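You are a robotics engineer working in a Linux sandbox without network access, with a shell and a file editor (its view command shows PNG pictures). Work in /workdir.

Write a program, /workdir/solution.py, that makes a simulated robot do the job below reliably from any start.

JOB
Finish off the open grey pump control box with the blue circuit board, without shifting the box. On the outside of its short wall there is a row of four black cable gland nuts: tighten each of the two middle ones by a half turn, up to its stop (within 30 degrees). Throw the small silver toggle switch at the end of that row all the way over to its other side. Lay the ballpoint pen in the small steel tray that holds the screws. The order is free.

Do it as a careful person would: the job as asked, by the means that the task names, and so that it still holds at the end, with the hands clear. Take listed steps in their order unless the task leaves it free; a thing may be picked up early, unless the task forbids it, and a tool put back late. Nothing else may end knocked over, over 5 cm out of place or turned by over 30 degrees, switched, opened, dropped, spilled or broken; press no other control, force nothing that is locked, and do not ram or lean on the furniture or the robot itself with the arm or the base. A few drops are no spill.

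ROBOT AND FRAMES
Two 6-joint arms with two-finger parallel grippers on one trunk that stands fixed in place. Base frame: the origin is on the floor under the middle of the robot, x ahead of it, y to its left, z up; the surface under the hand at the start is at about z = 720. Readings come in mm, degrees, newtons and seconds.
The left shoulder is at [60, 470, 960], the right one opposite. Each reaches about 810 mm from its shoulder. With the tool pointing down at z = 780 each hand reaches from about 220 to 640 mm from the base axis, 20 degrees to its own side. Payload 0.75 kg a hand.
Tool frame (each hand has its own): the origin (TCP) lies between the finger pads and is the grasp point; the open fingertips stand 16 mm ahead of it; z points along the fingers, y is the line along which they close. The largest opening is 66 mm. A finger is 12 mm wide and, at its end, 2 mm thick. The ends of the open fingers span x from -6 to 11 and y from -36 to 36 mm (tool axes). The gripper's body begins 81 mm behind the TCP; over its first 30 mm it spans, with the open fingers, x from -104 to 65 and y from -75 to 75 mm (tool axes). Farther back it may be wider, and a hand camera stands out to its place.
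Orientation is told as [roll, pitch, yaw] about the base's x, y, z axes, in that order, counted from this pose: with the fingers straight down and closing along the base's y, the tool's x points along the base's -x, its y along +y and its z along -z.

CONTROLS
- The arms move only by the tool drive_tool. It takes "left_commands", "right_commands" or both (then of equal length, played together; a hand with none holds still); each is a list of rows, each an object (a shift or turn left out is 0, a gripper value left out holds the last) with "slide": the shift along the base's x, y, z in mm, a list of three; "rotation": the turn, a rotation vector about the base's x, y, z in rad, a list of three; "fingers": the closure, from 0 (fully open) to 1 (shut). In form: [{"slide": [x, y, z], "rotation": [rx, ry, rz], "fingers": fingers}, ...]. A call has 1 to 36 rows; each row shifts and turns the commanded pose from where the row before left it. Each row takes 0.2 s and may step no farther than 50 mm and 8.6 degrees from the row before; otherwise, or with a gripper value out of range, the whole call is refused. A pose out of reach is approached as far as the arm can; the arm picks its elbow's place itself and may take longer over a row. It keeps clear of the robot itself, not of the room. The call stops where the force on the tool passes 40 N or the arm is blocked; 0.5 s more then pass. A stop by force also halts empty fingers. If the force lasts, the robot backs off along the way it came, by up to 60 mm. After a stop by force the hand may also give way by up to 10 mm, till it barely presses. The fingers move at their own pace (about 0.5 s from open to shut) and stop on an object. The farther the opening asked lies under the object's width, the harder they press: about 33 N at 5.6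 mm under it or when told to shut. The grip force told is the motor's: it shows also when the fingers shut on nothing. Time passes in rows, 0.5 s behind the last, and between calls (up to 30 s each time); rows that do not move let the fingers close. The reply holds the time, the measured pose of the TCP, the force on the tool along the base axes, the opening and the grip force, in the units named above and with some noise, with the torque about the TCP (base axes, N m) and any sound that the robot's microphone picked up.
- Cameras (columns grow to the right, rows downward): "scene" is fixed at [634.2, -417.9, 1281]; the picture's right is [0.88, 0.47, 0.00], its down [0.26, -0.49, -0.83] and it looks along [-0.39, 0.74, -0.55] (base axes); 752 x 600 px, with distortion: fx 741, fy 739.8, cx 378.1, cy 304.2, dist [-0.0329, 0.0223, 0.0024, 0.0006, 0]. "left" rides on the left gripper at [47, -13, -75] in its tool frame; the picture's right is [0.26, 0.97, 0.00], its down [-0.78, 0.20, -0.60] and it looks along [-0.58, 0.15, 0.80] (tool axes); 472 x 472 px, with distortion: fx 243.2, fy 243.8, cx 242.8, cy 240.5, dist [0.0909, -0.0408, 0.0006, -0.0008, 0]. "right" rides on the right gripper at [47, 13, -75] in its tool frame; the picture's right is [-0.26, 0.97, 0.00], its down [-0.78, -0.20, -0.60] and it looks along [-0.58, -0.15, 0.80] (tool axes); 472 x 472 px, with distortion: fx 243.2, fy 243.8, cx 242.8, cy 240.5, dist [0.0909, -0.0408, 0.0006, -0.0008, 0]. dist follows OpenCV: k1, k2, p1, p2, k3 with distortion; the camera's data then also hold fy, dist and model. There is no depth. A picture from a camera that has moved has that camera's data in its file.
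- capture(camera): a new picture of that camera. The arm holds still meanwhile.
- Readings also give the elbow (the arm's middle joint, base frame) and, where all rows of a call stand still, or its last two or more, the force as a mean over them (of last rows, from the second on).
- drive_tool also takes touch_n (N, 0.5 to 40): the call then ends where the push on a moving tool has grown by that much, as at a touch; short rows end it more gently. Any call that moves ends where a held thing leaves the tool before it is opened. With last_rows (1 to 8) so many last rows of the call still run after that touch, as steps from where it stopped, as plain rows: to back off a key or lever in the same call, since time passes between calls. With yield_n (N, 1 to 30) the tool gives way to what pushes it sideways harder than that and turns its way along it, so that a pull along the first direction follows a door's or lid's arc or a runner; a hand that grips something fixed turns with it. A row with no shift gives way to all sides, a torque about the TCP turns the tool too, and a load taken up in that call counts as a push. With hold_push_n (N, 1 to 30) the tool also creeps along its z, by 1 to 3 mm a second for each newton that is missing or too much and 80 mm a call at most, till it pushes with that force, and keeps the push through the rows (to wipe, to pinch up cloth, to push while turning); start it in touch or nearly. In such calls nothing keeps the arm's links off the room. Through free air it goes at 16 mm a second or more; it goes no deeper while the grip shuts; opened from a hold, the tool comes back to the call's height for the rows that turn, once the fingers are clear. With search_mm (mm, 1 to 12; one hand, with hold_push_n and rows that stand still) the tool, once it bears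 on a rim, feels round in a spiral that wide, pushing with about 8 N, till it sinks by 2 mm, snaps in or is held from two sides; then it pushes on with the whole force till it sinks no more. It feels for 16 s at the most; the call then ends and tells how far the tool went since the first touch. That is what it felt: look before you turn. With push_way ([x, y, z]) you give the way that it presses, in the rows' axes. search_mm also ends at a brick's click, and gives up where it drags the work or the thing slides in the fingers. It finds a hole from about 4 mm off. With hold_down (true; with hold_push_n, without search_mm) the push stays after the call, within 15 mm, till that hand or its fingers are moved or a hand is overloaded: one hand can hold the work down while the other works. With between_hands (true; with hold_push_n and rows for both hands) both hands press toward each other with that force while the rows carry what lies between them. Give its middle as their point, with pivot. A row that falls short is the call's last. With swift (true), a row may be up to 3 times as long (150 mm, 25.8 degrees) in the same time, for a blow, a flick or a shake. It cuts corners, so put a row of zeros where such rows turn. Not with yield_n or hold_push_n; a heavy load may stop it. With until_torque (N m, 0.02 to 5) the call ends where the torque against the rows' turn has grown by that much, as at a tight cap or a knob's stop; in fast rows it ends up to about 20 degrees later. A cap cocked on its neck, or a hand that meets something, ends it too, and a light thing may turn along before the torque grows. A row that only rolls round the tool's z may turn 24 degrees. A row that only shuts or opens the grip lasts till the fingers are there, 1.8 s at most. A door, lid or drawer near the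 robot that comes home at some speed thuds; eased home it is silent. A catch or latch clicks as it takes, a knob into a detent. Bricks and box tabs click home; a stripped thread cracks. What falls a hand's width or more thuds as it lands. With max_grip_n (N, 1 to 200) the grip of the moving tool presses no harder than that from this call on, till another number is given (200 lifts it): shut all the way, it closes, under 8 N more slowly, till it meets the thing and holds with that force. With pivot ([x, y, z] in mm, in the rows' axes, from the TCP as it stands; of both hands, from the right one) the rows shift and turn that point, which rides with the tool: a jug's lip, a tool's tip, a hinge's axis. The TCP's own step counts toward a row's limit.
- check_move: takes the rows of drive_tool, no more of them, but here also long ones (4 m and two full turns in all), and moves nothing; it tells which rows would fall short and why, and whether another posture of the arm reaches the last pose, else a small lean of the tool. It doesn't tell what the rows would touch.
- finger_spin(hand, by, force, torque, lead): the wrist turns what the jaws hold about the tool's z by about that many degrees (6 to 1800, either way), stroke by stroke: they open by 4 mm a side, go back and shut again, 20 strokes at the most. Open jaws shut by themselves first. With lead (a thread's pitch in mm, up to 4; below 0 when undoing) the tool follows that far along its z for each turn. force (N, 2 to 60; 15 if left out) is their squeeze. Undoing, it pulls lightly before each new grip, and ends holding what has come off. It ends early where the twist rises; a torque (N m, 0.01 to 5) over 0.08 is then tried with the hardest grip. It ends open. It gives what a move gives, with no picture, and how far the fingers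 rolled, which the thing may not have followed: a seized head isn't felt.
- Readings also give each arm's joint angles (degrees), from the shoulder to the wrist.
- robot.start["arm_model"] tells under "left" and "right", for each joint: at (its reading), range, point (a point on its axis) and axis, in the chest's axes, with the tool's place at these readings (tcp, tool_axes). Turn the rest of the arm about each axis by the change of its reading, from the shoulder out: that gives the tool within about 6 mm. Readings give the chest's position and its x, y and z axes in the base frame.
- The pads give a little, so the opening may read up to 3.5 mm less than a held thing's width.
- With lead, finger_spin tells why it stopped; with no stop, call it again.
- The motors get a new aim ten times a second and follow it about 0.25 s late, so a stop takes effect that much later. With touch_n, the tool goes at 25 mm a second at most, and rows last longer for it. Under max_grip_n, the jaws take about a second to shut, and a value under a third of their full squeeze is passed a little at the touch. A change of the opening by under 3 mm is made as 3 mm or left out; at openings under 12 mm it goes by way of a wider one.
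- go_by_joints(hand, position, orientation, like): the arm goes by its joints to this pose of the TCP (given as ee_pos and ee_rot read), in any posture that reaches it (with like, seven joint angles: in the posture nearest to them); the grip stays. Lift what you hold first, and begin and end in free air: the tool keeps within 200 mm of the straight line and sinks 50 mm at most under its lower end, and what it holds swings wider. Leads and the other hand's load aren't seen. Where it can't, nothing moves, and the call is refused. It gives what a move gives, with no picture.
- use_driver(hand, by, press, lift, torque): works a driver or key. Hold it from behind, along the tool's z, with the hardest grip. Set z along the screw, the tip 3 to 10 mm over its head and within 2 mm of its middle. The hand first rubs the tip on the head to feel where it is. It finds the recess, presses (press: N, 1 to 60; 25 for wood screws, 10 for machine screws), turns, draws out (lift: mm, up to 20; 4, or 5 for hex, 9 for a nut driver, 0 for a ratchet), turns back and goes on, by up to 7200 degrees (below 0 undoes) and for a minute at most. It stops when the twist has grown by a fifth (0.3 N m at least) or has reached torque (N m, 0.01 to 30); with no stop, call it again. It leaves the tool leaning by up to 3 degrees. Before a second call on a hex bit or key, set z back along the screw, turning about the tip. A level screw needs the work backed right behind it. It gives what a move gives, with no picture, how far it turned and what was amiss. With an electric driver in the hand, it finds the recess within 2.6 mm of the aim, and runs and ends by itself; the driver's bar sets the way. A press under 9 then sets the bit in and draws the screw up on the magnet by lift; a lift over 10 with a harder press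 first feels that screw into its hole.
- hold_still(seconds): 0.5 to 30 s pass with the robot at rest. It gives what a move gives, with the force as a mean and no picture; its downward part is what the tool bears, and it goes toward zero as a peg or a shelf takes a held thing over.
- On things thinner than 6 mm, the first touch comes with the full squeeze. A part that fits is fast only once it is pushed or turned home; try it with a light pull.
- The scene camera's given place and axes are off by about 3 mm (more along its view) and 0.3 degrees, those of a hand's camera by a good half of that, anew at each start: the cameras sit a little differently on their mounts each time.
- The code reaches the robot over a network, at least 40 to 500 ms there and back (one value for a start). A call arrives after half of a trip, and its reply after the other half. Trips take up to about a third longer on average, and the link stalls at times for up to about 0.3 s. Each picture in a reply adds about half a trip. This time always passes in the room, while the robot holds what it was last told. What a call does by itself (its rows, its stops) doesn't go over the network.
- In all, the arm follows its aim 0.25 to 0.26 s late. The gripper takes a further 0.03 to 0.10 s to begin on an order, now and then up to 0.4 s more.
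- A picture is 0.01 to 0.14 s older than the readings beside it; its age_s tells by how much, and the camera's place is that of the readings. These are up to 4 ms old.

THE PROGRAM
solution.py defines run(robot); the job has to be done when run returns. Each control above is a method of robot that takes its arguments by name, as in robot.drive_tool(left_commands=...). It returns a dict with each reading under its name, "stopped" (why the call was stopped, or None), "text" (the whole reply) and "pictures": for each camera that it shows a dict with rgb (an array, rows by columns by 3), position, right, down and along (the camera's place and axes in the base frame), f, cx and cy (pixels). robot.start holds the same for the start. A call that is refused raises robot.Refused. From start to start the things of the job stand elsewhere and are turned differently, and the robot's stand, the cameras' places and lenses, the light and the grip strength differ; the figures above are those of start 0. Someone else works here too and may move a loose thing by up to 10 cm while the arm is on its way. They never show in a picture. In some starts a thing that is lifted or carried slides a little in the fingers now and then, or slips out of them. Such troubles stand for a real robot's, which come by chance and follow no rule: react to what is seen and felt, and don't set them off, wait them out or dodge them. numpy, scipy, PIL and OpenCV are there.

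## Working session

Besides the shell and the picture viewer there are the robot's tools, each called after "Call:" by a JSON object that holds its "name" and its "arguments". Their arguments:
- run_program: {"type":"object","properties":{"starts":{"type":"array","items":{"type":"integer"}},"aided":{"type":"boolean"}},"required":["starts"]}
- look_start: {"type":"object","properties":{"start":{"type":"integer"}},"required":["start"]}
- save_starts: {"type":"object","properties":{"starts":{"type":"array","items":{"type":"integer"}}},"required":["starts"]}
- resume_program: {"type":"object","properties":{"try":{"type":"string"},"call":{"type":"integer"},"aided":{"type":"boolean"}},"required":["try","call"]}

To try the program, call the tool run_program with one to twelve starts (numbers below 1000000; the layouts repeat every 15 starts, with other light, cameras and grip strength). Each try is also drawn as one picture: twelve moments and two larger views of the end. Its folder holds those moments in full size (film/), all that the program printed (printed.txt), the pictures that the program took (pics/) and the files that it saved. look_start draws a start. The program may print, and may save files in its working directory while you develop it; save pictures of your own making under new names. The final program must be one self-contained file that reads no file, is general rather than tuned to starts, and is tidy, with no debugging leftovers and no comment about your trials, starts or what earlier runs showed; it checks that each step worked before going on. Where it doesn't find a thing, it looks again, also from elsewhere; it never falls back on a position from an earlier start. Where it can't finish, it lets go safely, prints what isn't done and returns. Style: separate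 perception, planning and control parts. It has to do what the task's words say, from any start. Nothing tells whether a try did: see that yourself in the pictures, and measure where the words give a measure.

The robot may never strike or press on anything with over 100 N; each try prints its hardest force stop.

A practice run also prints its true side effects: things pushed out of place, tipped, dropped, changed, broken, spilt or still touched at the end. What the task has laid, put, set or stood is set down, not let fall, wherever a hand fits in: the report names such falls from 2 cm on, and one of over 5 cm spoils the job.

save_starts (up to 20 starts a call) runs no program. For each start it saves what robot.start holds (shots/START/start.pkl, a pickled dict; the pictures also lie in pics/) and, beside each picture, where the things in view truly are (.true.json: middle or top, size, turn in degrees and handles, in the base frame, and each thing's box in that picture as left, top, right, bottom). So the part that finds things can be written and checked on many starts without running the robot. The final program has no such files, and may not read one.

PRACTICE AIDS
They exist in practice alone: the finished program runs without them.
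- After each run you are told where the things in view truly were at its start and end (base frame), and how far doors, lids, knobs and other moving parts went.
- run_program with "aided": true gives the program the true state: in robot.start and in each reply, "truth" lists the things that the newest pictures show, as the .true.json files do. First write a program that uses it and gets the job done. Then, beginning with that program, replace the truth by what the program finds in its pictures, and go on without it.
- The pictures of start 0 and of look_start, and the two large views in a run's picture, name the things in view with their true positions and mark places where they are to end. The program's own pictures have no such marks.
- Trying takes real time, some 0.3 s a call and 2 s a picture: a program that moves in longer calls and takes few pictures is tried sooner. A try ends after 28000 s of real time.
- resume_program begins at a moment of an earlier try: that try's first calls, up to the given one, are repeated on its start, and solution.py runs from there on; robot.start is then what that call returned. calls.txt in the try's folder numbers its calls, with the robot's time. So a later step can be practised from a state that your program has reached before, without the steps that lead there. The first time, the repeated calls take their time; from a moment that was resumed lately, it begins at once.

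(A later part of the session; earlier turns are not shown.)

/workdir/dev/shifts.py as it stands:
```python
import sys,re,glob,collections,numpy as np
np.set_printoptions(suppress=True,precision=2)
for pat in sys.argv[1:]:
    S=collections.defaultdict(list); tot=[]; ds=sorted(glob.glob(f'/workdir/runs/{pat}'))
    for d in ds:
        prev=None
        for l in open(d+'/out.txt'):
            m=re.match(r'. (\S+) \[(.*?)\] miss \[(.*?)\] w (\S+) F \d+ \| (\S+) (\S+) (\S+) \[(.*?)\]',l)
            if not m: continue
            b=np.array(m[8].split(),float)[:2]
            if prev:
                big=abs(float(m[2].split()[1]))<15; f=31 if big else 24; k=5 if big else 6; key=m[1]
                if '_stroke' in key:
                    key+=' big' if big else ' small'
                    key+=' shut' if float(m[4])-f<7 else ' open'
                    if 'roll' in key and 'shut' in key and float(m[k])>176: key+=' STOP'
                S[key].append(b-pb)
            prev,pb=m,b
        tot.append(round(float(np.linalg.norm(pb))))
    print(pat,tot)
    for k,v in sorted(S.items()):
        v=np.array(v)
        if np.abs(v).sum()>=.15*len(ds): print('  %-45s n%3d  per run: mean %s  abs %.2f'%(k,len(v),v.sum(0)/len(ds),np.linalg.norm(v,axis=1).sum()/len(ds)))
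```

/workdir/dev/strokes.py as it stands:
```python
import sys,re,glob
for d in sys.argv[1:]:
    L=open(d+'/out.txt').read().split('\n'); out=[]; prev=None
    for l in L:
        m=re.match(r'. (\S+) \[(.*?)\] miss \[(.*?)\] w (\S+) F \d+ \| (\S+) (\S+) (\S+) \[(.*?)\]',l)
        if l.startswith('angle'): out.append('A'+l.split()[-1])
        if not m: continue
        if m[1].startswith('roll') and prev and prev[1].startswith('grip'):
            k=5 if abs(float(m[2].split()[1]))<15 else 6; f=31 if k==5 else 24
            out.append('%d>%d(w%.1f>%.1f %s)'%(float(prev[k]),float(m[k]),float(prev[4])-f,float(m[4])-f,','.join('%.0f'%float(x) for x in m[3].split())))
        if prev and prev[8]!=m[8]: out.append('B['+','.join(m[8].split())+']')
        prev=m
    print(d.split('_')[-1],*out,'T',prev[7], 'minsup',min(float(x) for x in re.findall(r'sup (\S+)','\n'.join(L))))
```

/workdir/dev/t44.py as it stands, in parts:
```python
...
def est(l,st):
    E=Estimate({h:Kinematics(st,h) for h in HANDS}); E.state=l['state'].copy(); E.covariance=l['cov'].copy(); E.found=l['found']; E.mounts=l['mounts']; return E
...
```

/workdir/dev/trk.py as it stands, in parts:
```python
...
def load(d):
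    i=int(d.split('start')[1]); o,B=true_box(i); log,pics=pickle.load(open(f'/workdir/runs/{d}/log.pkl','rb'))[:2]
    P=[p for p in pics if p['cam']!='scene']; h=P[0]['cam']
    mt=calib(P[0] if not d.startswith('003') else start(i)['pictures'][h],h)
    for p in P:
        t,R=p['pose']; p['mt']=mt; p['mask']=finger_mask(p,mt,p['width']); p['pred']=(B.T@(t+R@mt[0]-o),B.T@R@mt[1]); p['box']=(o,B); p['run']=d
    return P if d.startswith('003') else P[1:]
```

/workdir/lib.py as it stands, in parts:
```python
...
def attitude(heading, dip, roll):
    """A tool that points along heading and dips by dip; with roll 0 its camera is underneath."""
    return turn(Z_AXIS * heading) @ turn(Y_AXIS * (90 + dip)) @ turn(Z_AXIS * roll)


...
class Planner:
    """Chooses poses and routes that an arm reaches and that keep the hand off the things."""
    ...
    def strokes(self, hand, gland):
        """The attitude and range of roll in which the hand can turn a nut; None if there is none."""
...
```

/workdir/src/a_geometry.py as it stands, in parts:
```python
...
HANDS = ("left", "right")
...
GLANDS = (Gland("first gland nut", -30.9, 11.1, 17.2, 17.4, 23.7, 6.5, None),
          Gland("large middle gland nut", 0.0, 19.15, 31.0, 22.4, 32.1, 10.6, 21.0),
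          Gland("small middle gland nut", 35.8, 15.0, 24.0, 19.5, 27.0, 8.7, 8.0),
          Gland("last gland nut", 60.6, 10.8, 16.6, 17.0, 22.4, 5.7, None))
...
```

```bash
cd /workdir; python3 dev/shifts.py '028_*' '029_*'; python3 dev/strokes.py runs/028_* | cut -c1-420; grep -n "Gland\b\|^GLANDS" -A3 src/c_models.py | head -30
```

```text
028_* [1, 1, 2, 0, 3, 3, 4, 3, 1, 3, 1, 1]
  grip<_stroke big open                         n 38  per run: mean [ 0.08 -0.17]  abs 0.25
  grip<_stroke big shut                         n 38  per run: mean [0.17 0.08]  abs 0.25
  grip<_stroke small open                       n 57  per run: mean [ 0.08 -0.08]  abs 0.17
  grip<_stroke small shut                       n 57  per run: mean [0.33 0.08]  abs 0.53
  move<_work                                    n 52  per run: mean [ 0.08 -0.08]  abs 0.12
  roll_towards<_stroke big open                 n 38  per run: mean [0.08 0.17]  abs 0.20
  roll_towards<_stroke big shut                 n 26  per run: mean [0.08 0.17]  abs 0.42
  roll_towards<_stroke small shut               n 44  per run: mean [0.25 0.25]  abs 1.12
  roll_towards<_stroke small shut STOP          n 12  per run: mean [0.   0.17]  abs 0.17
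029_* [1, 1, 0, 0]
  grip<_stroke small open                       n 16  per run: mean [ 0.   -0.25]  abs 0.25
  roll_towards<_stroke small shut               n 12  per run: mean [-0.25 -0.25]  abs 0.35
start211 0>70(w2.8>1.8 -2,-3,-1) 70>70(w18.7>18.7 0,0,1) 69>124(w2.5>2.1 -2,-1,-1) B[1,0,0] 124>180(w2.8>3.2 -2,-4,-1) A23 A23 0>19(w2.3>1.6 -1,-1,-0) 19>76(w2.3>1.9 -2,-2,-1) 77>140(w2.3>1.9 -1,-1,-0) 140>140(w16.0>16.0 1,0,1) 140>180(w2.3>3.4 -1,-1,0) A11 A11 T 25.0 minsup 0.54
start212 0>71(w2.5>2.1 -1,-2,-1) 70>70(w18.1>18.1 1,1,2) 70>128(w2.1>1.8 -1,-1,-0) 128>128(w18.5>18.5 0,1,1) 128>180(w1.8>2.5 -1,-1,0) A26 A24 0>20(w2.1>2.1 -1,-1,-1) 19>19(w16.2>16.2 1,-0,2) 20>78(w1.7>1.7 -2,-2,-2) 78>78(w16.6>16.6 1,-0,2) 78>133(w2.1>2.5 -1,-2,-1) B[0,1,0] 133>180(w2.5>2.9 -1,-2,-1) A11 ANone A8 T 25.0 minsup 0.45
start213 0>74(w2.8>2.8 -1,-1,-1) B[0,1,0] B[1,1,0] 72>136(w3.1>2.8 1,0,1) B[0,1,0] B[1,1,0] 136>136(w17.7>17.7 0,0,0) 132>180(w3.1>5.9 3,3,2) B[1,-1,0] A24 A21 0>21(w2.4>1.4 -1,-2,-1) B[2,-1,0] 21>21(w16.3>16.3 1,0,1) 20>73(w2.0>2.4 -2,-1,-2) B[2,0,0] 73>141(w2.7>2.4 -1,-2,-1) 141>180(w2.0>3.3 0,-1,1) A10 A11 T 25.0 minsup 0.48
start214 0>76(w2.7>2.3 -1,-1,1) 76>76(w18.2>18.2 0,1,1) 73>130(w2.3>0.8 -2,-2,1) 130>180(w1.9>1.9 -2,-1,1) A25 A23 1>24(w2.6>2.6 -0,0,-0) 24>24(w16.3>16.3 1,0,2) 25>82(w2.6>1.5 -2,-1,-0) 82>82(w15.6>15.6 0,0,1) 83>138(w2.3>1.9 -2,-0,-0) 138>138(w16.0>16.0 0,-0,1) 138>180(w2.3>3.4 -2,-2,-0) ANone A13 A6 T 25.0 minsup 0.46
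start215 0>70(w2.2>1.4 -1,-0,1) 70>70(w18.4>18.4 0,1,0) 71>130(w1.7>1.4 -1,-0,-0) B[0,1,0] 129>180(w1.7>1.9 -4,-3,-3) A25 A25 0>24(w2.2>1.1 -1,-1,-0) 24>24(w16.2>16.2 1,0,1) B[1,1,0] 24>77(w2.2>1.9 -2,-2,-3) 78>129(w2.2>2.7 -2,-2,-1) 129>129(w16.5>16.5 1,0,1) B[1,2,0] 129>180(w3.0>3.5 -2,-2,-2) B[1,3,0] A12 A12 T 25.0 minsup 0.55
start216 0>25(w3.6>3.6 -0,-1,-0) 25>25(w18.3>18.3 -0,0,0) 20>80(w2.0>1.6 -2,0,1) B[1,0,0] 79>140(w2.0>1.3 -3,1,2) 138>180(w2.0>4.2 -2,0,2) B[2,0,0] A20 A19 0>15(w2.9>2.9 -2,1,3) 17>69(w2.6>4.5 1,-1,0) B[2,1,0] 69>69(w16.6>16.6 -1,1,-1) 69>81(w2.9>-1.0 -3,0,3) B[3,1,0] 81>135(w2.2>3.5 0,-1,0) B[3,1,1] B[3,1,0] A31 A31 135>136(w2.6>-4.2 -4,-0,3) 137>177(w2.6>4.5 1,-2,-0) A3 A4 T 25.0 minsup 0.32
start217 0>79(w2.7>2.7 -2,-1,-1) B[0,1,0] B[1,2,0] 78>141(w3.8>1.9 -2,-2,-2) 134>180(w3.0>3.4 -0,-1,2) A20 A23 0>26(w2.6>2.3 -1,-1,-1) 26>85(w2.6>1.2 -1,-1,-0) B[2,2,0] 85>85(w16.3>16.3 1,1,1) 83>139(w2.3>1.9 -1,-2,-1) B[2,3,0] 139>180(w2.3>3.8 -2,-3,-1) A10 A12 T 25.0 minsup 0.44
start218 0>22(w3.3>3.0 -1,-0,0) 22>22(w17.9>17.9 -0,1,-0) 22>82(w1.9>2.2 -1,0,2) 82>82(w18.1>18.1 -0,0,-1) 81>142(w1.4>1.4 -1,0,1) 141>180(w2.2>4.1 -1,-0,2) A18 A19 0>27(w1.1>-4.0 -2,-1,2) 26>26(w3.8>-2.7 -3,-1,1) B[1,0,0] 28>18(w3.3>-8.1 -4,-1,3) B[2,0,0] 0>18(w-1.3>-4.8 0,0,4) 17>28(w4.6>0.6 -4,0,2) B[1,-1,0] B[2,-1,0] 28>78(w1.7>-1.3 -2,2,4) 79>135(w2.2>4.1 1,-2,-1) 135>135(w16.2>16.2 -0,2,1) 137>139(w2.2>-0.8 -2,
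start219 0>63(w2.4>2.2 -2,-1,-1) 63>63(w18.1>18.1 1,1,1) 63>126(w2.6>2.0 -0,-0,1) 126>126(w17.9>17.9 1,1,2) 126>180(w2.4>2.8 0,-0,2) A23 A22 0>21(w2.7>1.6 -2,-1,-1) 21>76(w2.2>1.6 -3,-2,-2) B[0,1,0] 77>136(w2.2>1.6 -3,-2,-2) 136>180(w2.5>3.3 -1,-1,-1) A10 A11 T 25.0 minsup 0.45
start220 B[1,-1,0] 0>77(w2.6>2.8 -0,-1,0) B[1,0,0] 77>77(w18.8>18.6 0,-1,2) 72>130(w2.6>2.2 -2,-2,-0) 130>180(w2.2>3.2 -0,-1,2) A21 A23 B[1,-1,0] 0>27(w2.8>2.6 0,-0,0) B[1,-2,0] 26>87(w2.8>2.4 1,0,1) 87>87(w16.4>16.4 1,-1,2) B[1,-1,0] 85>148(w2.8>2.4 0,0,0) B[1,-2,0] 148>148(w16.2>16.2 1,-0,2) 143>180(w2.4>4.2 1,-0,2) A11 A11 B[2,-2,0] T 25.0 minsup 0.38
start221 0>65(w2.4>1.9 -1,-2,-1) 65>126(w2.1>1.7 -1,-2,1) 126>126(w18.7>18.7 0,2,0) 126>180(w2.1>2.6 -0,-1,1) A28 A22 0>17(w2.5>2.0 -1,-1,-0) 17>89(w2.5>2.0 -2,-1,-1) B[0,1,0] B[0,0,0] B[1,1,0] 84>141(w2.5>2.0 -2,-2,-1) 142>180(w2.0>2.9 -1,-2,-0) A11 A12 T 25.0 minsup 0.52
start222 0>76(w2.6>2.6 0,-1,1) 76>76(w18.6>18.6 0,0,1) 71>129(w2.6>2.3 -1,-2,0) 129>129(w18.3>18.3 0,1,0) B[1,0,0] 129>180(w2.3>2.6 -0,-2,1) A24 A25 0>25(w2.6>2.2 -0,0,-0) 25>25(w16.3>16.3 0,-0,1) 25>86(w2.2>2.2 -0,-1,-1) 86>86(w16.3>16.3 0,0,1) 85>146(w2.2>2.2 -0,0,0) 146>146(w16.3>16.3 0,0,1) 144>180(w2.2>3.5 -2,-2,-1) B[1,1,0] A12 ANone A8 T 25.0 minsup 0.44
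```

```bash
cd /workdir; cat src/c_models.py
```

```text
# ======================================================================================
# Perception: the fingers and the box
# ======================================================================================

GLAND_ROW = np.array([-12.0, 20.0, 0.0])


def finger_outline(picture, _camera):
    edges = []
    for side in (-1, 1):
        def corner(back, index):
            return finger_section(side, picture.opening, back)[index]

        for start, end, count in ((corner(0, 0) + 2 * X_AXIS, corner(0, 2) - 2 * X_AXIS, 12),
                                  (corner(50, 0), corner(3, 0), 28),
                                  (corner(2, 3), corner(24, 3), 24)):
            edges.append(straight_edge(*(start, end)[::side], count))
    return joined(edges)


def ring(gland, out, radius, angles):
    """Points round a gland's axis, so far out from the wall; angles run clockwise from the top."""
    angles = np.radians(angles)
    return np.c_[np.full(len(angles), -out), gland.y - radius * np.sin(angles), radius * np.cos(angles)]


@functools.lru_cache(maxsize=None)
def gland_bodies(gland):
    """Flange, nut and dome as convex sets of corners; the nut, which turns, is taken as round."""
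    sixths, circle = np.arange(0, 360, 60), np.arange(0, 360, 10)
    radius = gland.flats / 2
    bends = np.radians(np.linspace(0, 90, 6))
    return [np.vstack([ring(gland, out, gland.flange_radius, sixths) for out in (0, FLANGE_THICKNESS)]),
            np.vstack([ring(gland, out, 1.04 * radius, circle) for out in (HEX_START, gland.hex_end)]),
            np.vstack([ring(gland, gland.hex_end + (gland.length - gland.hex_end) * np.sin(bend),
                            gland.nose_radius + (radius - 0.4 - gland.nose_radius) * np.cos(bend),
                            circle) for bend in bends])]


def silhouettes(picture, camera, groups):
    """For groups of convex bodies, the part of each body's silhouette that stands free."""
    bodies = [(number, body) for number, group in enumerate(groups) for body in group]
    hulls = []
    for _, body in bodies:
        pixels = picture.project(camera, body)
        order = cv2.convexHull(pixels.astype(np.float32), returnPoints=False).ravel()
        sides = np.roll(pixels[order], -1, 0) - pixels[order]
        hulls.append((body[order], pixels[order], sides, unit(np.c_[sides[:, 1], -sides[:, 0]])))
    outlines = []
    for own, (corners, pixels, sides, _) in enumerate(hulls):
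        lengths = np.linalg.norm(sides, axis=1)
        marks = np.r_[0, np.cumsum(lengths)]
        stops = np.arange(1, marks[-1], max(2.5, marks[-1] / 200))
        k = np.searchsorted(marks, stops) - 1
        part = ((stops - marks[k]) / lengths[k])[:, None]
        places, free = pixels[k] + sides[k] * part, np.ones(len(k), bool)
        for other, (_, rim, _, normals) in enumerate(hulls):
            if other != own:
                gap = 0 if bodies[other][0] == bodies[own][0] else 2.5
                free &= np.max(places @ normals.T - np.sum(rim * normals, axis=1), axis=1) > gap
        runs = (np.roll(corners, -1, 0) - corners)[k]
        outlines.append(subset(Outline(corners[k] + runs * part, unit(runs), np.ones(len(k), bool)), free))
    return outlines


def in_sight(eye, points, glands):
    """Which of the points none of these glands hides from the eye."""
    free = np.ones(points.shape[:-1], bool)
    for gland in glands:
        for start, end, radius in gland_slices(gland):
            for out in (start, end):
                part = (-out - eye[0]) / (points[..., 0] - eye[0])
                passing = eye + (points - eye) * part[..., None]
                free &= (part > 1) | (np.hypot(passing[..., 1] - gland.y, passing[..., 2]) > radius + 1)
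    return free


def wall_outline(eye):
    """The edges of the box's shell that the glands do not hide from the eye."""
    top = RIM_X[0] + (RIM_WIDTH if eye[2] > RIM_Z else 0)
    edges = [straight_edge([3.8, 95, -29.7], [3.8, -45, -29.7], 36),
             straight_edge([top, -40, RIM_Z], [top, 90, RIM_Z], 36)]
    if eye[2] > RIM_Z + 10:
        edges.append(straight_edge([RIM_X[1], -45, RIM_Z], [RIM_X[1], 95, RIM_Z], 20, False))
        edges += [straight_edge([20, y, RIM_Z], [255, y, RIM_Z], 15, False) for y in RIM_Y]
    outline = joined(edges)
    return subset(outline, in_sight(eye, outline.points, GLANDS))


def gland_outline(picture, camera):
    return joined(silhouettes(picture, camera, [gland_bodies(gland) for gland in GLANDS]))


def box_outline(picture, camera):
    return joined([gland_outline(picture, camera), wall_outline(camera[:3, 3])])


def nut_angle(picture, camera, gland):
    """The direction of a nut's flats, modulo 60, or None if the picture does not tell.

    Each flat is even in brightness and in ribbing, so the right angle explains most of the
    variation round the nut.
    """
    eye = camera[:3, 3]
    around = np.degrees(np.arctan2(gland.y - eye[1], eye[2])) + np.arange(-62, 62, 0.5)
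    outs = np.linspace(HEX_START + 2.5, gland.hex_end - 3.5, 8)
    others = [other for other in GLANDS if other != gland]
    band = np.array([ring(gland, out, 0.53 * gland.flats, around) for out in outs])
    seen = np.all(in_sight(eye, band, others) & picture.shows(picture.project(camera, band)), axis=0)
    if seen.sum() < 130 or np.hypot(eye[1] - gland.y, eye[2]) < -0.4 * (eye[0] + HEX_START):
        return None
    angles, costs = np.arange(60), []
    for angle in angles:
        off_flat = wrap(around - angle, 60)
        radii = gland.flats / 2 / np.cos(np.radians(off_flat))
        surface = np.array([ring(gland, out, radii, around) for out in outs])
        profile = np.median(np.log(picture.brightness(picture.project(camera, surface)) + 5), axis=0)
        level = median_filter(uniform_filter1d(profile, 5), 21)
        ribbing = median_filter(np.abs(profile - uniform_filter1d(profile, 11)), 31)
        features = np.c_[level, 5 * ribbing][seen]
        flats = np.round((around - angle)[seen] / 60)
        costs.append(sum(np.abs(features[flats == k] - np.median(features[flats == k], axis=0)).sum()
                         for k in np.unique(flats)))
    best = np.argmin(costs)
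    rival = np.min(np.array(costs)[np.abs(wrap(angles - best, 60)) >= 12])
    return best if costs[best] < 0.8 * rival else None


LEVER_POSITIONS = np.linspace(1.2 * DOWN, 1.2 * UP, 25)


def lever_evidence(picture, camera):
    """For each of LEVER_POSITIONS, how clearly the picture shows both long edges of the lever."""
    lengths = np.linspace(6, TOGGLE_LENGTH - 4, 14)[:, None]
    radii = np.interp(lengths, [0, TOGGLE_LENGTH - 4], [0.6 * TOGGLE_RADIUS, TOGGLE_RADIUS])
    evidence = []
    for position in LEVER_POSITIONS:
        axis = toggle_lever(position)[:3, 2]
        across = unit(np.cross(axis, TOGGLE_PIVOT - camera[:3, 3]))
        middles = TOGGLE_PIVOT + lengths * axis + np.linspace(-1.2, 1.2, 9)[:, None, None] * across
        inner, outer = (np.log(10 + picture.brightness(picture.project(
            camera, [middles + side * (radii + margin) * across for side in (-1, 1)])))
            for margin in (-0.7, 0.7))
        evidence.append(np.sqrt(np.minimum(np.abs(inner - outer), 0.3).mean(2).prod(0)).max())
    return np.array(evidence)
```

```bash
cd /workdir; cat src/a_geometry.py
```

```text
"""Finish the pump control box: tighten two gland nuts, throw the toggle, put the pen away.

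Parts of this file:
  geometry    poses, arm kinematics and the shapes of the hand and of the things
  perception  outlines fitted to pictures, and a filter that merges them
  planning    choice of hand, views and grips by reach and clearance
  control     moves that allow for joint friction, and moves guided by the hand camera
  job         the three steps, each with its checks

Lengths are in mm.  Angles are in degrees.  A pose is a 4 x 4 matrix.
"""
import copy
import functools
import itertools
from collections import namedtuple

import cv2
import numpy as np
from scipy.ndimage import gaussian_filter1d, map_coordinates, median_filter, uniform_filter1d
from scipy.spatial.transform import Rotation


class StepFailed(Exception):
    """A step of the job cannot be finished."""


# ======================================================================================
# Geometry
# ======================================================================================

ORIGIN = np.zeros(3)
X_AXIS, Y_AXIS, Z_AXIS = np.eye(3)
HANDS = ("left", "right")
BENCH_Z = 720.0


def unit(v):
    v = np.asarray(v, float)
    return v / (np.linalg.norm(v, axis=-1, keepdims=True) + 1e-12)


def wrap(angle, period=360.0):
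    return (angle + period / 2) % period - period / 2


def shift(vector):
    pose = np.eye(4)
    pose[:3, 3] = vector
    return pose


def turn(rotation_vector):
    pose = np.eye(4)
    pose[:3, :3] = cv2.Rodrigues(np.radians(rotation_vector, dtype=float))[0]
    return pose


def inverse(pose):
    result = np.eye(4)
    result[:3, :3] = pose[:3, :3].T
    result[:3, 3] = -pose[:3, 3] @ pose[:3, :3]
    return result


def apply(pose, points):
    return np.asarray(points, float) @ pose[:3, :3].T + pose[:3, 3]


def nudged(pose, step, centre):
    """The pose turned by step[3:] about centre, then shifted by step[:3]."""
    return shift(centre + step[:3]) @ turn(step[3:]) @ shift(-centre) @ pose


def step_between(pose, other, centre):
    """The step with which nudged() takes pose to other."""
    motion = other @ inverse(pose)
    return np.r_[apply(motion, centre) - centre,
                 Rotation.from_matrix(motion[:3, :3]).as_rotvec(degrees=True)]


def poses_between(start, end, centre, count):
    """Even steps from one pose to another, with the point centre on a straight line."""
    step = step_between(start, end, centre)
    return [nudged(start, step * (k + 1) / count, centre) for k in range(count)]


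class Kinematics:
    """A six-joint arm with a spherical wrist; its sizes come from the robot's arm model."""

    def __init__(self, start, hand):
        model = start["arm_model"][hand]
        chest = np.array(start["chest position"])
        at, points = np.delete(model["at"], 2), np.delete(model["point"], 2, 0) + chest
        self.limits = np.delete(model["range"], 2, 0)
        self.sense = np.sign(model["axis"][0][2])
        self.shoulder = points[1]
        self.upper = np.linalg.norm(points[2] - points[1])
        self.fore = np.linalg.norm(points[4] - points[2])
        self.hand = np.linalg.norm(model["tcp"] + chest - points[4])
        self.crank = np.degrees(np.arccos((points[2] - points[1])[2] / self.upper)) - at[1]

    def _frames(self, q):
        links = (shift(self.shoulder) @ turn(Z_AXIS * self.sense * q[0]),
                 turn(Y_AXIS * (q[1] + self.crank)),
                 shift(Z_AXIS * self.upper) @ turn(Y_AXIS * (q[2] - self.crank)),
                 shift(Z_AXIS * self.fore) @ turn(Z_AXIS * self.sense * q[3]),
                 turn(Y_AXIS * q[4]),
                 turn(Z_AXIS * self.sense * q[5]) @ shift(Z_AXIS * self.hand))
        return np.array(list(itertools.accumulate(links, np.matmul)))

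    def tool(self, q):
        return self._frames(q)[-1]

    def joints(self, tool):
        """Joint angles for a tool pose, elbow up; None beyond the arm's length."""
        wrist = tool[:3, 3] - tool[:3, 2] * self.hand - self.shoulder
        cosine = (wrist @ wrist - self.upper ** 2 - self.fore ** 2) / (2 * self.upper * self.fore)
        if abs(cosine) >= 1:
            return None
        bend, heading = np.arccos(cosine), np.arctan2(wrist[1], wrist[0])
        lean = (np.arctan2(np.hypot(*wrist[:2]), wrist[2])
                - np.arctan2(self.fore * np.sin(bend), self.upper + self.fore * cosine))
        forearm = turn(Z_AXIS * np.degrees(heading)) @ turn(Y_AXIS * np.degrees(lean + bend))
        m = forearm[:3, :3].T @ tool[:3, :3]
        q = np.degrees([self.sense * heading, lean, bend,
                        self.sense * np.arctan2(m[1, 2], m[0, 2]),
                        np.arccos(np.clip(m[2, 2], -1, 1)),
                        self.sense * np.arctan2(m[2, 1], -m[2, 0])])
        return q + [0, -self.crank, self.crank, 0, 0, 0]

    def jacobian(self, q, point=np.zeros(3)):
        """Shift of a point of the tool, and turn of the tool, per degree of each joint."""
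        frames = self._frames(q)
        axes = frames[range(6), :3, [2, 1, 1, 2, 1, 2]]
        axes[[0, 3, 5]] *= self.sense
        return np.c_[np.radians(np.cross(axes, apply(frames[-1], point) - frames[:, :3, 3])), axes].T

    def range_left(self, q):
        return min(np.min(q - self.limits[:, 0]), np.min(self.limits[:, 1] - q))

    def freedom(self, q):
        """Degrees left to a joint's limit, a straight wrist, or an elbow so straight that friction reads as force."""
        return min(self.range_left(q), q[4] - 8, q[2] - self.crank - 24)


# The hand, in the tool frame.  A finger is a wedge that widens from its tip backwards.
FULL_OPENING = 66.0
TIPS = np.array([3.4, 0.0, 16.15])
HAND_BLOCKS = (((-28, 28), (-75, 75), (-103, -81)),     # finger rail
               ((-108, -35), (-22, 22), (-135, -95)),   # bracket
               ((30, 65), (-28, 28), (-100, -72)),      # camera
               ((-40, 40), (-40, 40), (-240, -105)))    # wrist
PLATFORM = ((-400, 175), (-650, 650), (775, 835))       # the robot's top plate, in the base frame


def finger_section(side, opening, back):
    """The four corners of a finger's cross-section, so far back from its tip."""
    return np.array([[x, side * (opening / 2 + y), TIPS[2] - back]
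                     for x in (-1.46 - 0.356 * back, 8.23 + 0.206 * back)
                     for y in (0.097 * back, 2.83 + 0.413 * back)])


# The box.  Origin: on the gland wall, on the axis of the largest gland; x into the box, z up.
# stop_angle tells where a flat of the nut faces at its stop, clockwise from the top.
Gland = namedtuple("Gland", "name y flange_radius flats hex_end length nose_radius stop_angle")
GLANDS = (Gland("first gland nut", -30.9, 11.1, 17.2, 17.4, 23.7, 6.5, None),
          Gland("large middle gland nut", 0.0, 19.15, 31.0, 22.4, 32.1, 10.6, 21.0),
          Gland("small middle gland nut", 35.8, 15.0, 24.0, 19.5, 27.0, 8.7, 8.0),
          Gland("last gland nut", 60.6, 10.8, 16.6, 17.0, 22.4, 5.7, None))
FLANGE_THICKNESS, HEX_START = 4.3, 8.4
GLAND_HEIGHT = 47.0
RIM_Z, RIM_X, RIM_Y, RIM_WIDTH = 31.4, (-1.85, 278.2), (-64.5, 114.5), 5.35
BOSS_RADIUS, BOSS_HOLE_RADIUS = 11.0, 2.3
TOGGLE_PIVOT = np.array([-10.5, 78.7, 11.0])
TOGGLE_LENGTH, TOGGLE_RADIUS, TOGGLE_THROW, TOGGLE_BUSH_RADIUS = 22.0, 2.7, 25.0, 9.0
UP, DOWN = 1, -1


def gland_slices(gland):
    """Discs that enclose a gland: from and to how far out of the wall, and how wide."""
    dome = np.linspace(gland.hex_end, gland.length, 4)
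    radii = gland.nose_radius + (gland.flats / 2 - gland.nose_radius) * np.array([1.0, 0.9, 0.6])
    return [(0, FLANGE_THICKNESS, gland.flange_radius), (HEX_START, gland.hex_end, 0.577 * gland.flats),
            *zip(dome, dome[1:], radii)]


def toggle_lever(position):
    """The lever's pose when thrown UP or DOWN; it runs from the pivot along its z."""
    return shift(TOGGLE_PIVOT) @ turn(Y_AXIS * (position * TOGGLE_THROW - 90))


# The tray.  Origin: in the middle of its rim; y along its long sides, x towards the screws' heads.
TRAY_HALF_SIZE, TRAY_CORNER_RADIUS, TRAY_HEIGHT, TRAY_SHEET = np.array([45.0, 55.0]), 13.0, 16.0, 1.5
SCREW_ROWS = (-34.5, -11.5, 11.5, 34.5)
SCREW_SHANKS = ((-16, 11), (-42, 42), (-16, -8))
SCREW_HEADS = ((11, 23), (-42, 42), (-16, -3))

# The pen.  Origin: in the middle of its axis; x from the point to the button.
PEN_RADIUS = 5.0
PEN_PROFILE = np.array([(-67, 0.9), (-54.4, 4.3), (-52.7, 4.6), (-21.3, 4.6), (15, 4.9), (59.5, 3.7),
                        (60, 2.1), (69, 2.1)])
PEN_HALF_LENGTH = 69.0
PEN_RING, PEN_SLEEVE = (-54.4, -52.7), (-52.7, -21.3)   # a bright ring, then black rubber

HEIGHTS = {"box": BENCH_Z + GLAND_HEIGHT, "tray": BENCH_Z + TRAY_HEIGHT, "pen": BENCH_Z + PEN_RADIUS}


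def pen_rests():
    """The pen's poses in the tray, which is too short for it.

    One end lies on the floor beside the screws, and the other leans on the far rim.
    """
    for side, heading in itertools.product((-1, 1), (0, 180)):
        floor = np.array([-29.0, -45.0 * side, TRAY_SHEET + 2 - TRAY_HEIGHT])
        way = unit([-4.0, TRAY_HALF_SIZE[1] * side, PEN_RADIUS] - floor)
        yaw, rise = np.degrees([np.arctan2(way[1], way[0]), np.arcsin(way[2])])
        yield (shift(floor + PEN_HALF_LENGTH * way) @ turn(Z_AXIS * yaw) @ turn(Y_AXIS * -rise)
               @ turn(Z_AXIS * heading))
```

```bash
cd /workdir; cat src/e_estimate.py; cat dev/t82.py
```

```text
# ======================================================================================
# Perception: one estimate of the arms' errors and the things' places
# ======================================================================================

class Estimate:
    """A Kalman filter over the arms' reading errors, the scene camera and the things.

    Per arm it keeps six joint offsets and a small free error of the tool; per thing x, y, z
    and yaw.  Each fitted outline ties a camera to a thing.
    """

    ARM_SPREAD = [1.0, 1.5, 2.0, 3.0, 3.0, 3.0, 1.5, 1.5, 1.5, 0.4, 0.4, 0.4]

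    def __init__(self, kinematics):
        self.kinematics = kinematics
        self.slots = {"left": np.arange(0, 12), "right": np.arange(12, 24), "scene": np.arange(24, 30),
                      "box": np.arange(30, 34), "tray": np.arange(34, 38), "pen": np.arange(38, 42)}
        self.state = np.zeros(42)
        self.covariance = np.diag(np.square(self.ARM_SPREAD * 2 + [4, 4, 4, 0.4, 0.4, 0.4] + [1] * 12))
        self.found = set()
        self.mounts = {}
        self.last_joints = {}

    def loosen(self, name, spread):
        self.covariance[self.slots[name], self.slots[name]] += np.square(spread)

    def turn_round(self, thing):
        self.state[self.slots[thing][3]] += 180

    def note_posture(self, hand, joints):
        """An arm's errors drift as its posture changes."""
        travel = np.linalg.norm(joints - self.last_joints.get(hand, joints))
        self.last_joints[hand] = joints
        drift = np.sqrt(0.02 + travel / 60)
        self.loosen(hand, np.r_[drift * np.array([0.1, 0.1, 0.15, 0.6, 0.5, 0.5]),
                                np.full(3, 0.4 + 0.6 * drift), np.full(3, 0.1)])

    def pose(self, thing, state=None):
        values = (self.state if state is None else state)[self.slots[thing]]
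        return shift(values[:3]) @ turn(Z_AXIS * values[3])

    def tool(self, hand, joints, state=None):
        """Where the tool truly is when the joints read so."""
        errors = (self.state if state is None else state)[self.slots[hand]]
        tool = self.kinematics[hand].tool(joints + errors[:6])
        return nudged(tool, errors[6:], tool[:3, 3])

    def joints(self, hand, tool):
        """What the joints must read for the tool truly to be there; None if out of reach."""
        errors = self.state[self.slots[hand]]
        joints = self.kinematics[hand].joints(nudged(tool, -errors[6:], tool[:3, 3]))
        return None if joints is None else joints - errors[:6]

    def camera(self, picture, thing=None, state=None):
        """The pose of a picture's camera, in the base frame or in that of a thing."""
        state = self.state if state is None else state
        if picture.name == "scene":
            camera = nudged(picture.told_pose, state[self.slots["scene"]], picture.told_pose[:3, 3])
        else:
            camera = self.tool(picture.name, picture.joints, state) @ self.mounts[picture.name]
        return camera if thing is None else inverse(self.pose(thing, state)) @ camera

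    def _slopes(self, picture, thing, centre, state):
        camera = self.camera(picture, thing, state)
        slopes = np.zeros((6, len(state)))
        for slot in np.r_[self.slots[picture.name], self.slots[thing]]:
            trial = state.copy()
            trial[slot] += 0.01
            slopes[:, slot] = step_between(camera, self.camera(picture, thing, trial), centre) / 0.01
        return camera, slopes

    def expect(self, picture, thing, centre):
        """The camera's pose in the thing's frame, with its covariance."""
        camera, slopes = self._slopes(picture, thing, centre, self.state)
        return camera, slopes @ self.covariance @ slopes.T

    def absorb(self, picture, thing, centre, match):
        """Take over a match that was fitted against expect()."""
        state = self.state
        for _ in range(4):
            camera, slopes = self._slopes(picture, thing, centre, state)
            spread = slopes @ self.covariance @ slopes.T
            gain = self.covariance @ slopes.T @ np.linalg.inv(spread)
            state = self.state + gain @ (step_between(camera, match.camera, centre)
                                         + slopes @ (state - self.state))
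        remaining = np.linalg.inv(np.linalg.inv(spread) + match.information)
        self.covariance = self.covariance - gain @ (spread - remaining) @ gain.T
        self.covariance = (self.covariance + self.covariance.T) / 2
        self.state = state

    def observe(self, picture, thing):
        """Match a thing near where it is expected and take that over; None if it is not there.

        A larger miss than the arm's errors can explain means that the thing has been moved.
        """
        model = MODELS[thing]
        expected, spread = self.expect(picture, thing, model.centre)
        match = best_match(model.prepare(picture), model.outline, model.centre, expected, spread)
        if not model.convinces(picture, match):
            return None
        if match.strain > 9 or np.linalg.norm(step_between(expected, match.camera, model.centre)[:3]) > 20:
            self.loosen(thing, [60, 60, 0, 15])
            match = fit_outline(model.prepare(picture), model.outline, model.centre,
                                *self.expect(picture, thing, model.centre), match.camera, (3, 2, 2))
        self.absorb(picture, thing, model.centre, match)
        return match

    def orient_pen(self, picture):
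        """Turn the pen end for end if it matches a picture better that way."""
        def evidence():
            return pen_evidence(picture, best_match(picture, pen_outline, ORIGIN, *self.expect(picture, "pen", ORIGIN)))

        as_supposed = evidence()
        self.turn_round("pen")
        if evidence() < as_supposed:
            self.turn_round("pen")

    def suppose(self, thing, place, picture):
        """Start afresh with a thing at a place where an overview seems to show it."""
        slots, model = self.slots[thing], MODELS[thing]
        self.found.add(thing)
        self.state[slots] = place.x, place.y, HEIGHTS[thing], place.yaw
        self.covariance[slots, :] = self.covariance[:, slots] = 0
        self.loosen(thing, [40, 40, 0.5, 8])
        expected, spread = self.expect(picture, thing, model.centre)
        outline = rim_outline if thing == "box" else model.outline
        match = fit_outline(model.prepare(picture), outline, model.centre, expected, spread, expected, (3, 2, 2))
        self.absorb(picture, thing, model.centre, match)
        self.loosen(thing, [3, 3, 0, 1])


def best_match(picture, model, centre, expected, spread):
    """Fit from the expected pose and from the likeliest others; refine the best supported."""
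    def fit(guess):
        return fit_outline(picture, model, centre, expected, spread, guess, (5, 3, 2, 2))

    def merit(match):
        return match.support - 0.002 * match.strain

    guesses = [expected] + likely_cameras(picture, model, centre, expected, spread, 5)
    leaders = sorted(map(fit, guesses), key=merit)[-2:]
    return max(leaders + [fit(match.camera) for match in leaders], key=merit)


def find_mount(picture, told_tool):
    """How the hand camera sits on the tool, from the outline of the open fingers."""
    told = inverse(told_tool) @ picture.told_pose
    spread = np.diag(np.square([2.5, 2.5, 2.5, 0.3, 0.3, 0.3]))
    return best_match(picture, finger_outline, TIPS, told, spread)
from t44 import *
import sys
ims=[]
for f in sys.argv[1:]:
    L,st=pickle.load(open(f'/workdir/runs/{f}/log.pkl','rb'))
    txt=open(f'/workdir/runs/{f}/out.txt').read()
    n=0
    for k,l in enumerate(L):
        if f'match {k} pen_outline' in txt and l['tag'].startswith('look') and 'pen' not in l['fits'] and 'tray' not in l['fits']:
            p=unpack(l['p']); E=est(l,st); m=best_match(p,pen_outline,ORIGIN,*E.expect(p,'pen',ORIGIN))
            P=E.camera(p)@inverse(m.camera); d=np.linalg.norm(P[:2,3]-l['truth']['ballpoint pen']['centre'][:2])
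            lk=pen_likeness(p, shift(HEIGHTS["pen"] * Z_AXIS) @ m.camera, 0, 0, 0).score
            t='%d s%.2f c%.2f L%.2f D%d'%(k,m.support,sleeve_contrast(p,m.camera),lk,np.linalg.norm(m.camera[:3,3]))
            print(f,l['tag'],t,'off',int(d))
            if d<40 and n<8:
                n+=1; ims.append(draw(p,m.camera,pen_outline(p,m.camera),np.array([-10.,0,0]),1.3,(150,150),t))
cv2.imwrite('/workdir/v/t82.png',grid(ims,4))
```

```bash
cd /workdir/dev; cat t44.py | head -50; cat > t85.py <<'E'
from t44 import *
import glob
seen={}
for d in sorted(glob.glob('/workdir/runs/0[23]*'))[::-1]:
    n=int(d.split('start')[-1])%15
    if n in seen: continue
    try: L,st=pickle.load(open(d+'/log.pkl','rb'))
    except Exception: continue
    ls=[l for l in L if 'box' in l['fits']]
    if len(ls)<10: continue
    E=est(ls[6],st); P=Planner(E); out=[]
    for g in GLANDS[1:3]:
        ps=[(h,P.strokes(h,g)) for h in HANDS]; h,p=max([x for x in ps if x[1]],key=lambda x:x[1].merit)
        z=p.attitude[:3,2]; out.append('%s head %.0f dip %.0f range %.0f..%.0f'%(h,np.degrees(np.arctan2(z[1],z[0])),-np.degrees(np.arcsin(z[2])),p.first,p.last))
    seen[n]=out
for n in sorted(seen): print(n,seen[n])
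E
python3 t85.py; python3 t82.py 030_start216; grep -n "FAIL\|SUPPOSE" ../runs/030_start216/out.txt
```

```text
from u2 import *
def logs(pat='01[67]*'):
    for f in sorted(glob.glob(f'/workdir/runs/{pat}/log.pkl')):
        L,st=pickle.load(open(f,'rb')); yield f.split('/')[-2],L,st
def est(l,st):
    E=Estimate({h:Kinematics(st,h) for h in HANDS}); E.state=l['state'].copy(); E.covariance=l['cov'].copy(); E.found=l['found']; E.mounts=l['mounts']; return E
def penrect(p,cam,res=.125,hx=80,hy=11):
    tw=unit(cam[:3,3]*[0,1,1]); left=np.cross(tw,X_AXIS)
    X,Y=np.meshgrid(np.arange(-hx,hx,res),np.arange(hy,-hy,-res)); U=p.project(cam,X[...,None]*X_AXIS+Y[...,None]*left).astype(np.float32)
    return cv2.remap(p.rgb,U,None,cv2.INTER_CUBIC).clip(0,255)
if __name__=='__main__':
    ims=[]
    for name,L,st in logs():
        c=[l for l in L if 'pen' in l['fits'] and '_pick' in l['tag']]
        if not c: continue
        l=c[0]; p=unpack(l['p']); cam=l['fits']['pen']; im=penrect(p,cam,.2); im=(255*(im/np.percentile(im,99.5)).clip(0,1)**.8).astype(np.uint8)[:,:,::-1].copy()
        for x in range(-69,70,3):
            for s in (-1,1): cv2.circle(im,(int((x+80)/.2),int((11-s*np.interp(x,*PEN_PROFILE.T))/.2)),0,(0,255,0))
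        cv2.putText(im,name[4:]+str(cam[:3,3].astype(int)),(4,14),0,.45,(0,255,255),1); ims.append(im)
    G=grid(ims,2); t=cv2.imread('/workdir/runs/017_start44/pics/032_right.png')[:330]; t2=cv2.imread('/workdir/runs/017_start44/pics/012_right.png')[:330]
    cv2.imwrite('/workdir/v/t44.png',np.vstack([G,np.pad(np.hstack([t,t2]),((0,0),(0,G.shape[1]-944),(0,0)))]))
0 ['left head 0 dip 28 range -33..33', 'left head 0 dip 28 range -32..34']
1 ['left head 0 dip 28 range -33..33', 'left head 0 dip 28 range -32..34']
2 ['left head 0 dip 28 range -33..33', 'left head 0 dip 28 range -32..34']
3 ['left head 0 dip 28 range -33..33', 'left head 0 dip 28 range -32..34']
4 ['left head 0 dip 28 range -33..33', 'left head 0 dip 28 range -32..34']
5 ['left head 0 dip 28 range -33..33', 'left head 0 dip 28 range -32..34']
6 ['right head 18 dip 28 range -25..41', 'right head 22 dip 31 range -15..37']
7 ['left head 0 dip 28 range -33..33', 'left head 0 dip 28 range -32..34']
8 ['right head 16 dip 28 range -25..41', 'right head 22 dip 31 range -15..37']
9 ['left head 0 dip 28 range -33..33', 'left head 0 dip 28 range -32..34']
10 ['left head 0 dip 28 range -33..33', 'left head 0 dip 28 range -32..34']
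11 ['left head 0 dip 28 range -33..33', 'left head 0 dip 28 range -32..34']
12 ['left head 0 dip 28 range -33..33', 'left head 0 dip 28 range -32..34']
13 ['right head 0 dip 28 range -33..33', 'right head 2 dip 28 range -32..34']
14 ['left head 0 dip 28 range -33..33', 'left head 0 dip 28 range -32..34']
030_start216 look<_sights 57 s0.41 c-0.12 L0.48 D211 off 14
030_start216 look<_sights 59 s0.40 c-0.19 L0.58 D251 off 14
030_start216 look<_sights 61 s0.39 c-0.03 L0.00 D177 off 7
030_start216 look<_sights 65 s0.47 c0.01 L1.09 D206 off 15
030_start216 look<_sights 70 s0.40 c-0.16 L0.49 D210 off 16
030_start216 look<_sights 72 s0.44 c-0.10 L0.44 D251 off 11
030_start216 look<_sights 74 s0.44 c-0.08 L0.00 D176 off 7
030_start216 look<_sights 81 s0.43 c-0.07 L0.53 D208 off 11
3:SUPPOSE box scene 0.58 [ 542. -180. -57.5]
5:SUPPOSE tray scene 0.64 [346. 98. 0.]
205:SUPPOSE pen left 1.19 [240.6 -62.5 51. ]
232:FAIL the pen is not seen where it should be
265:FAIL the pen is not seen where it should be
```

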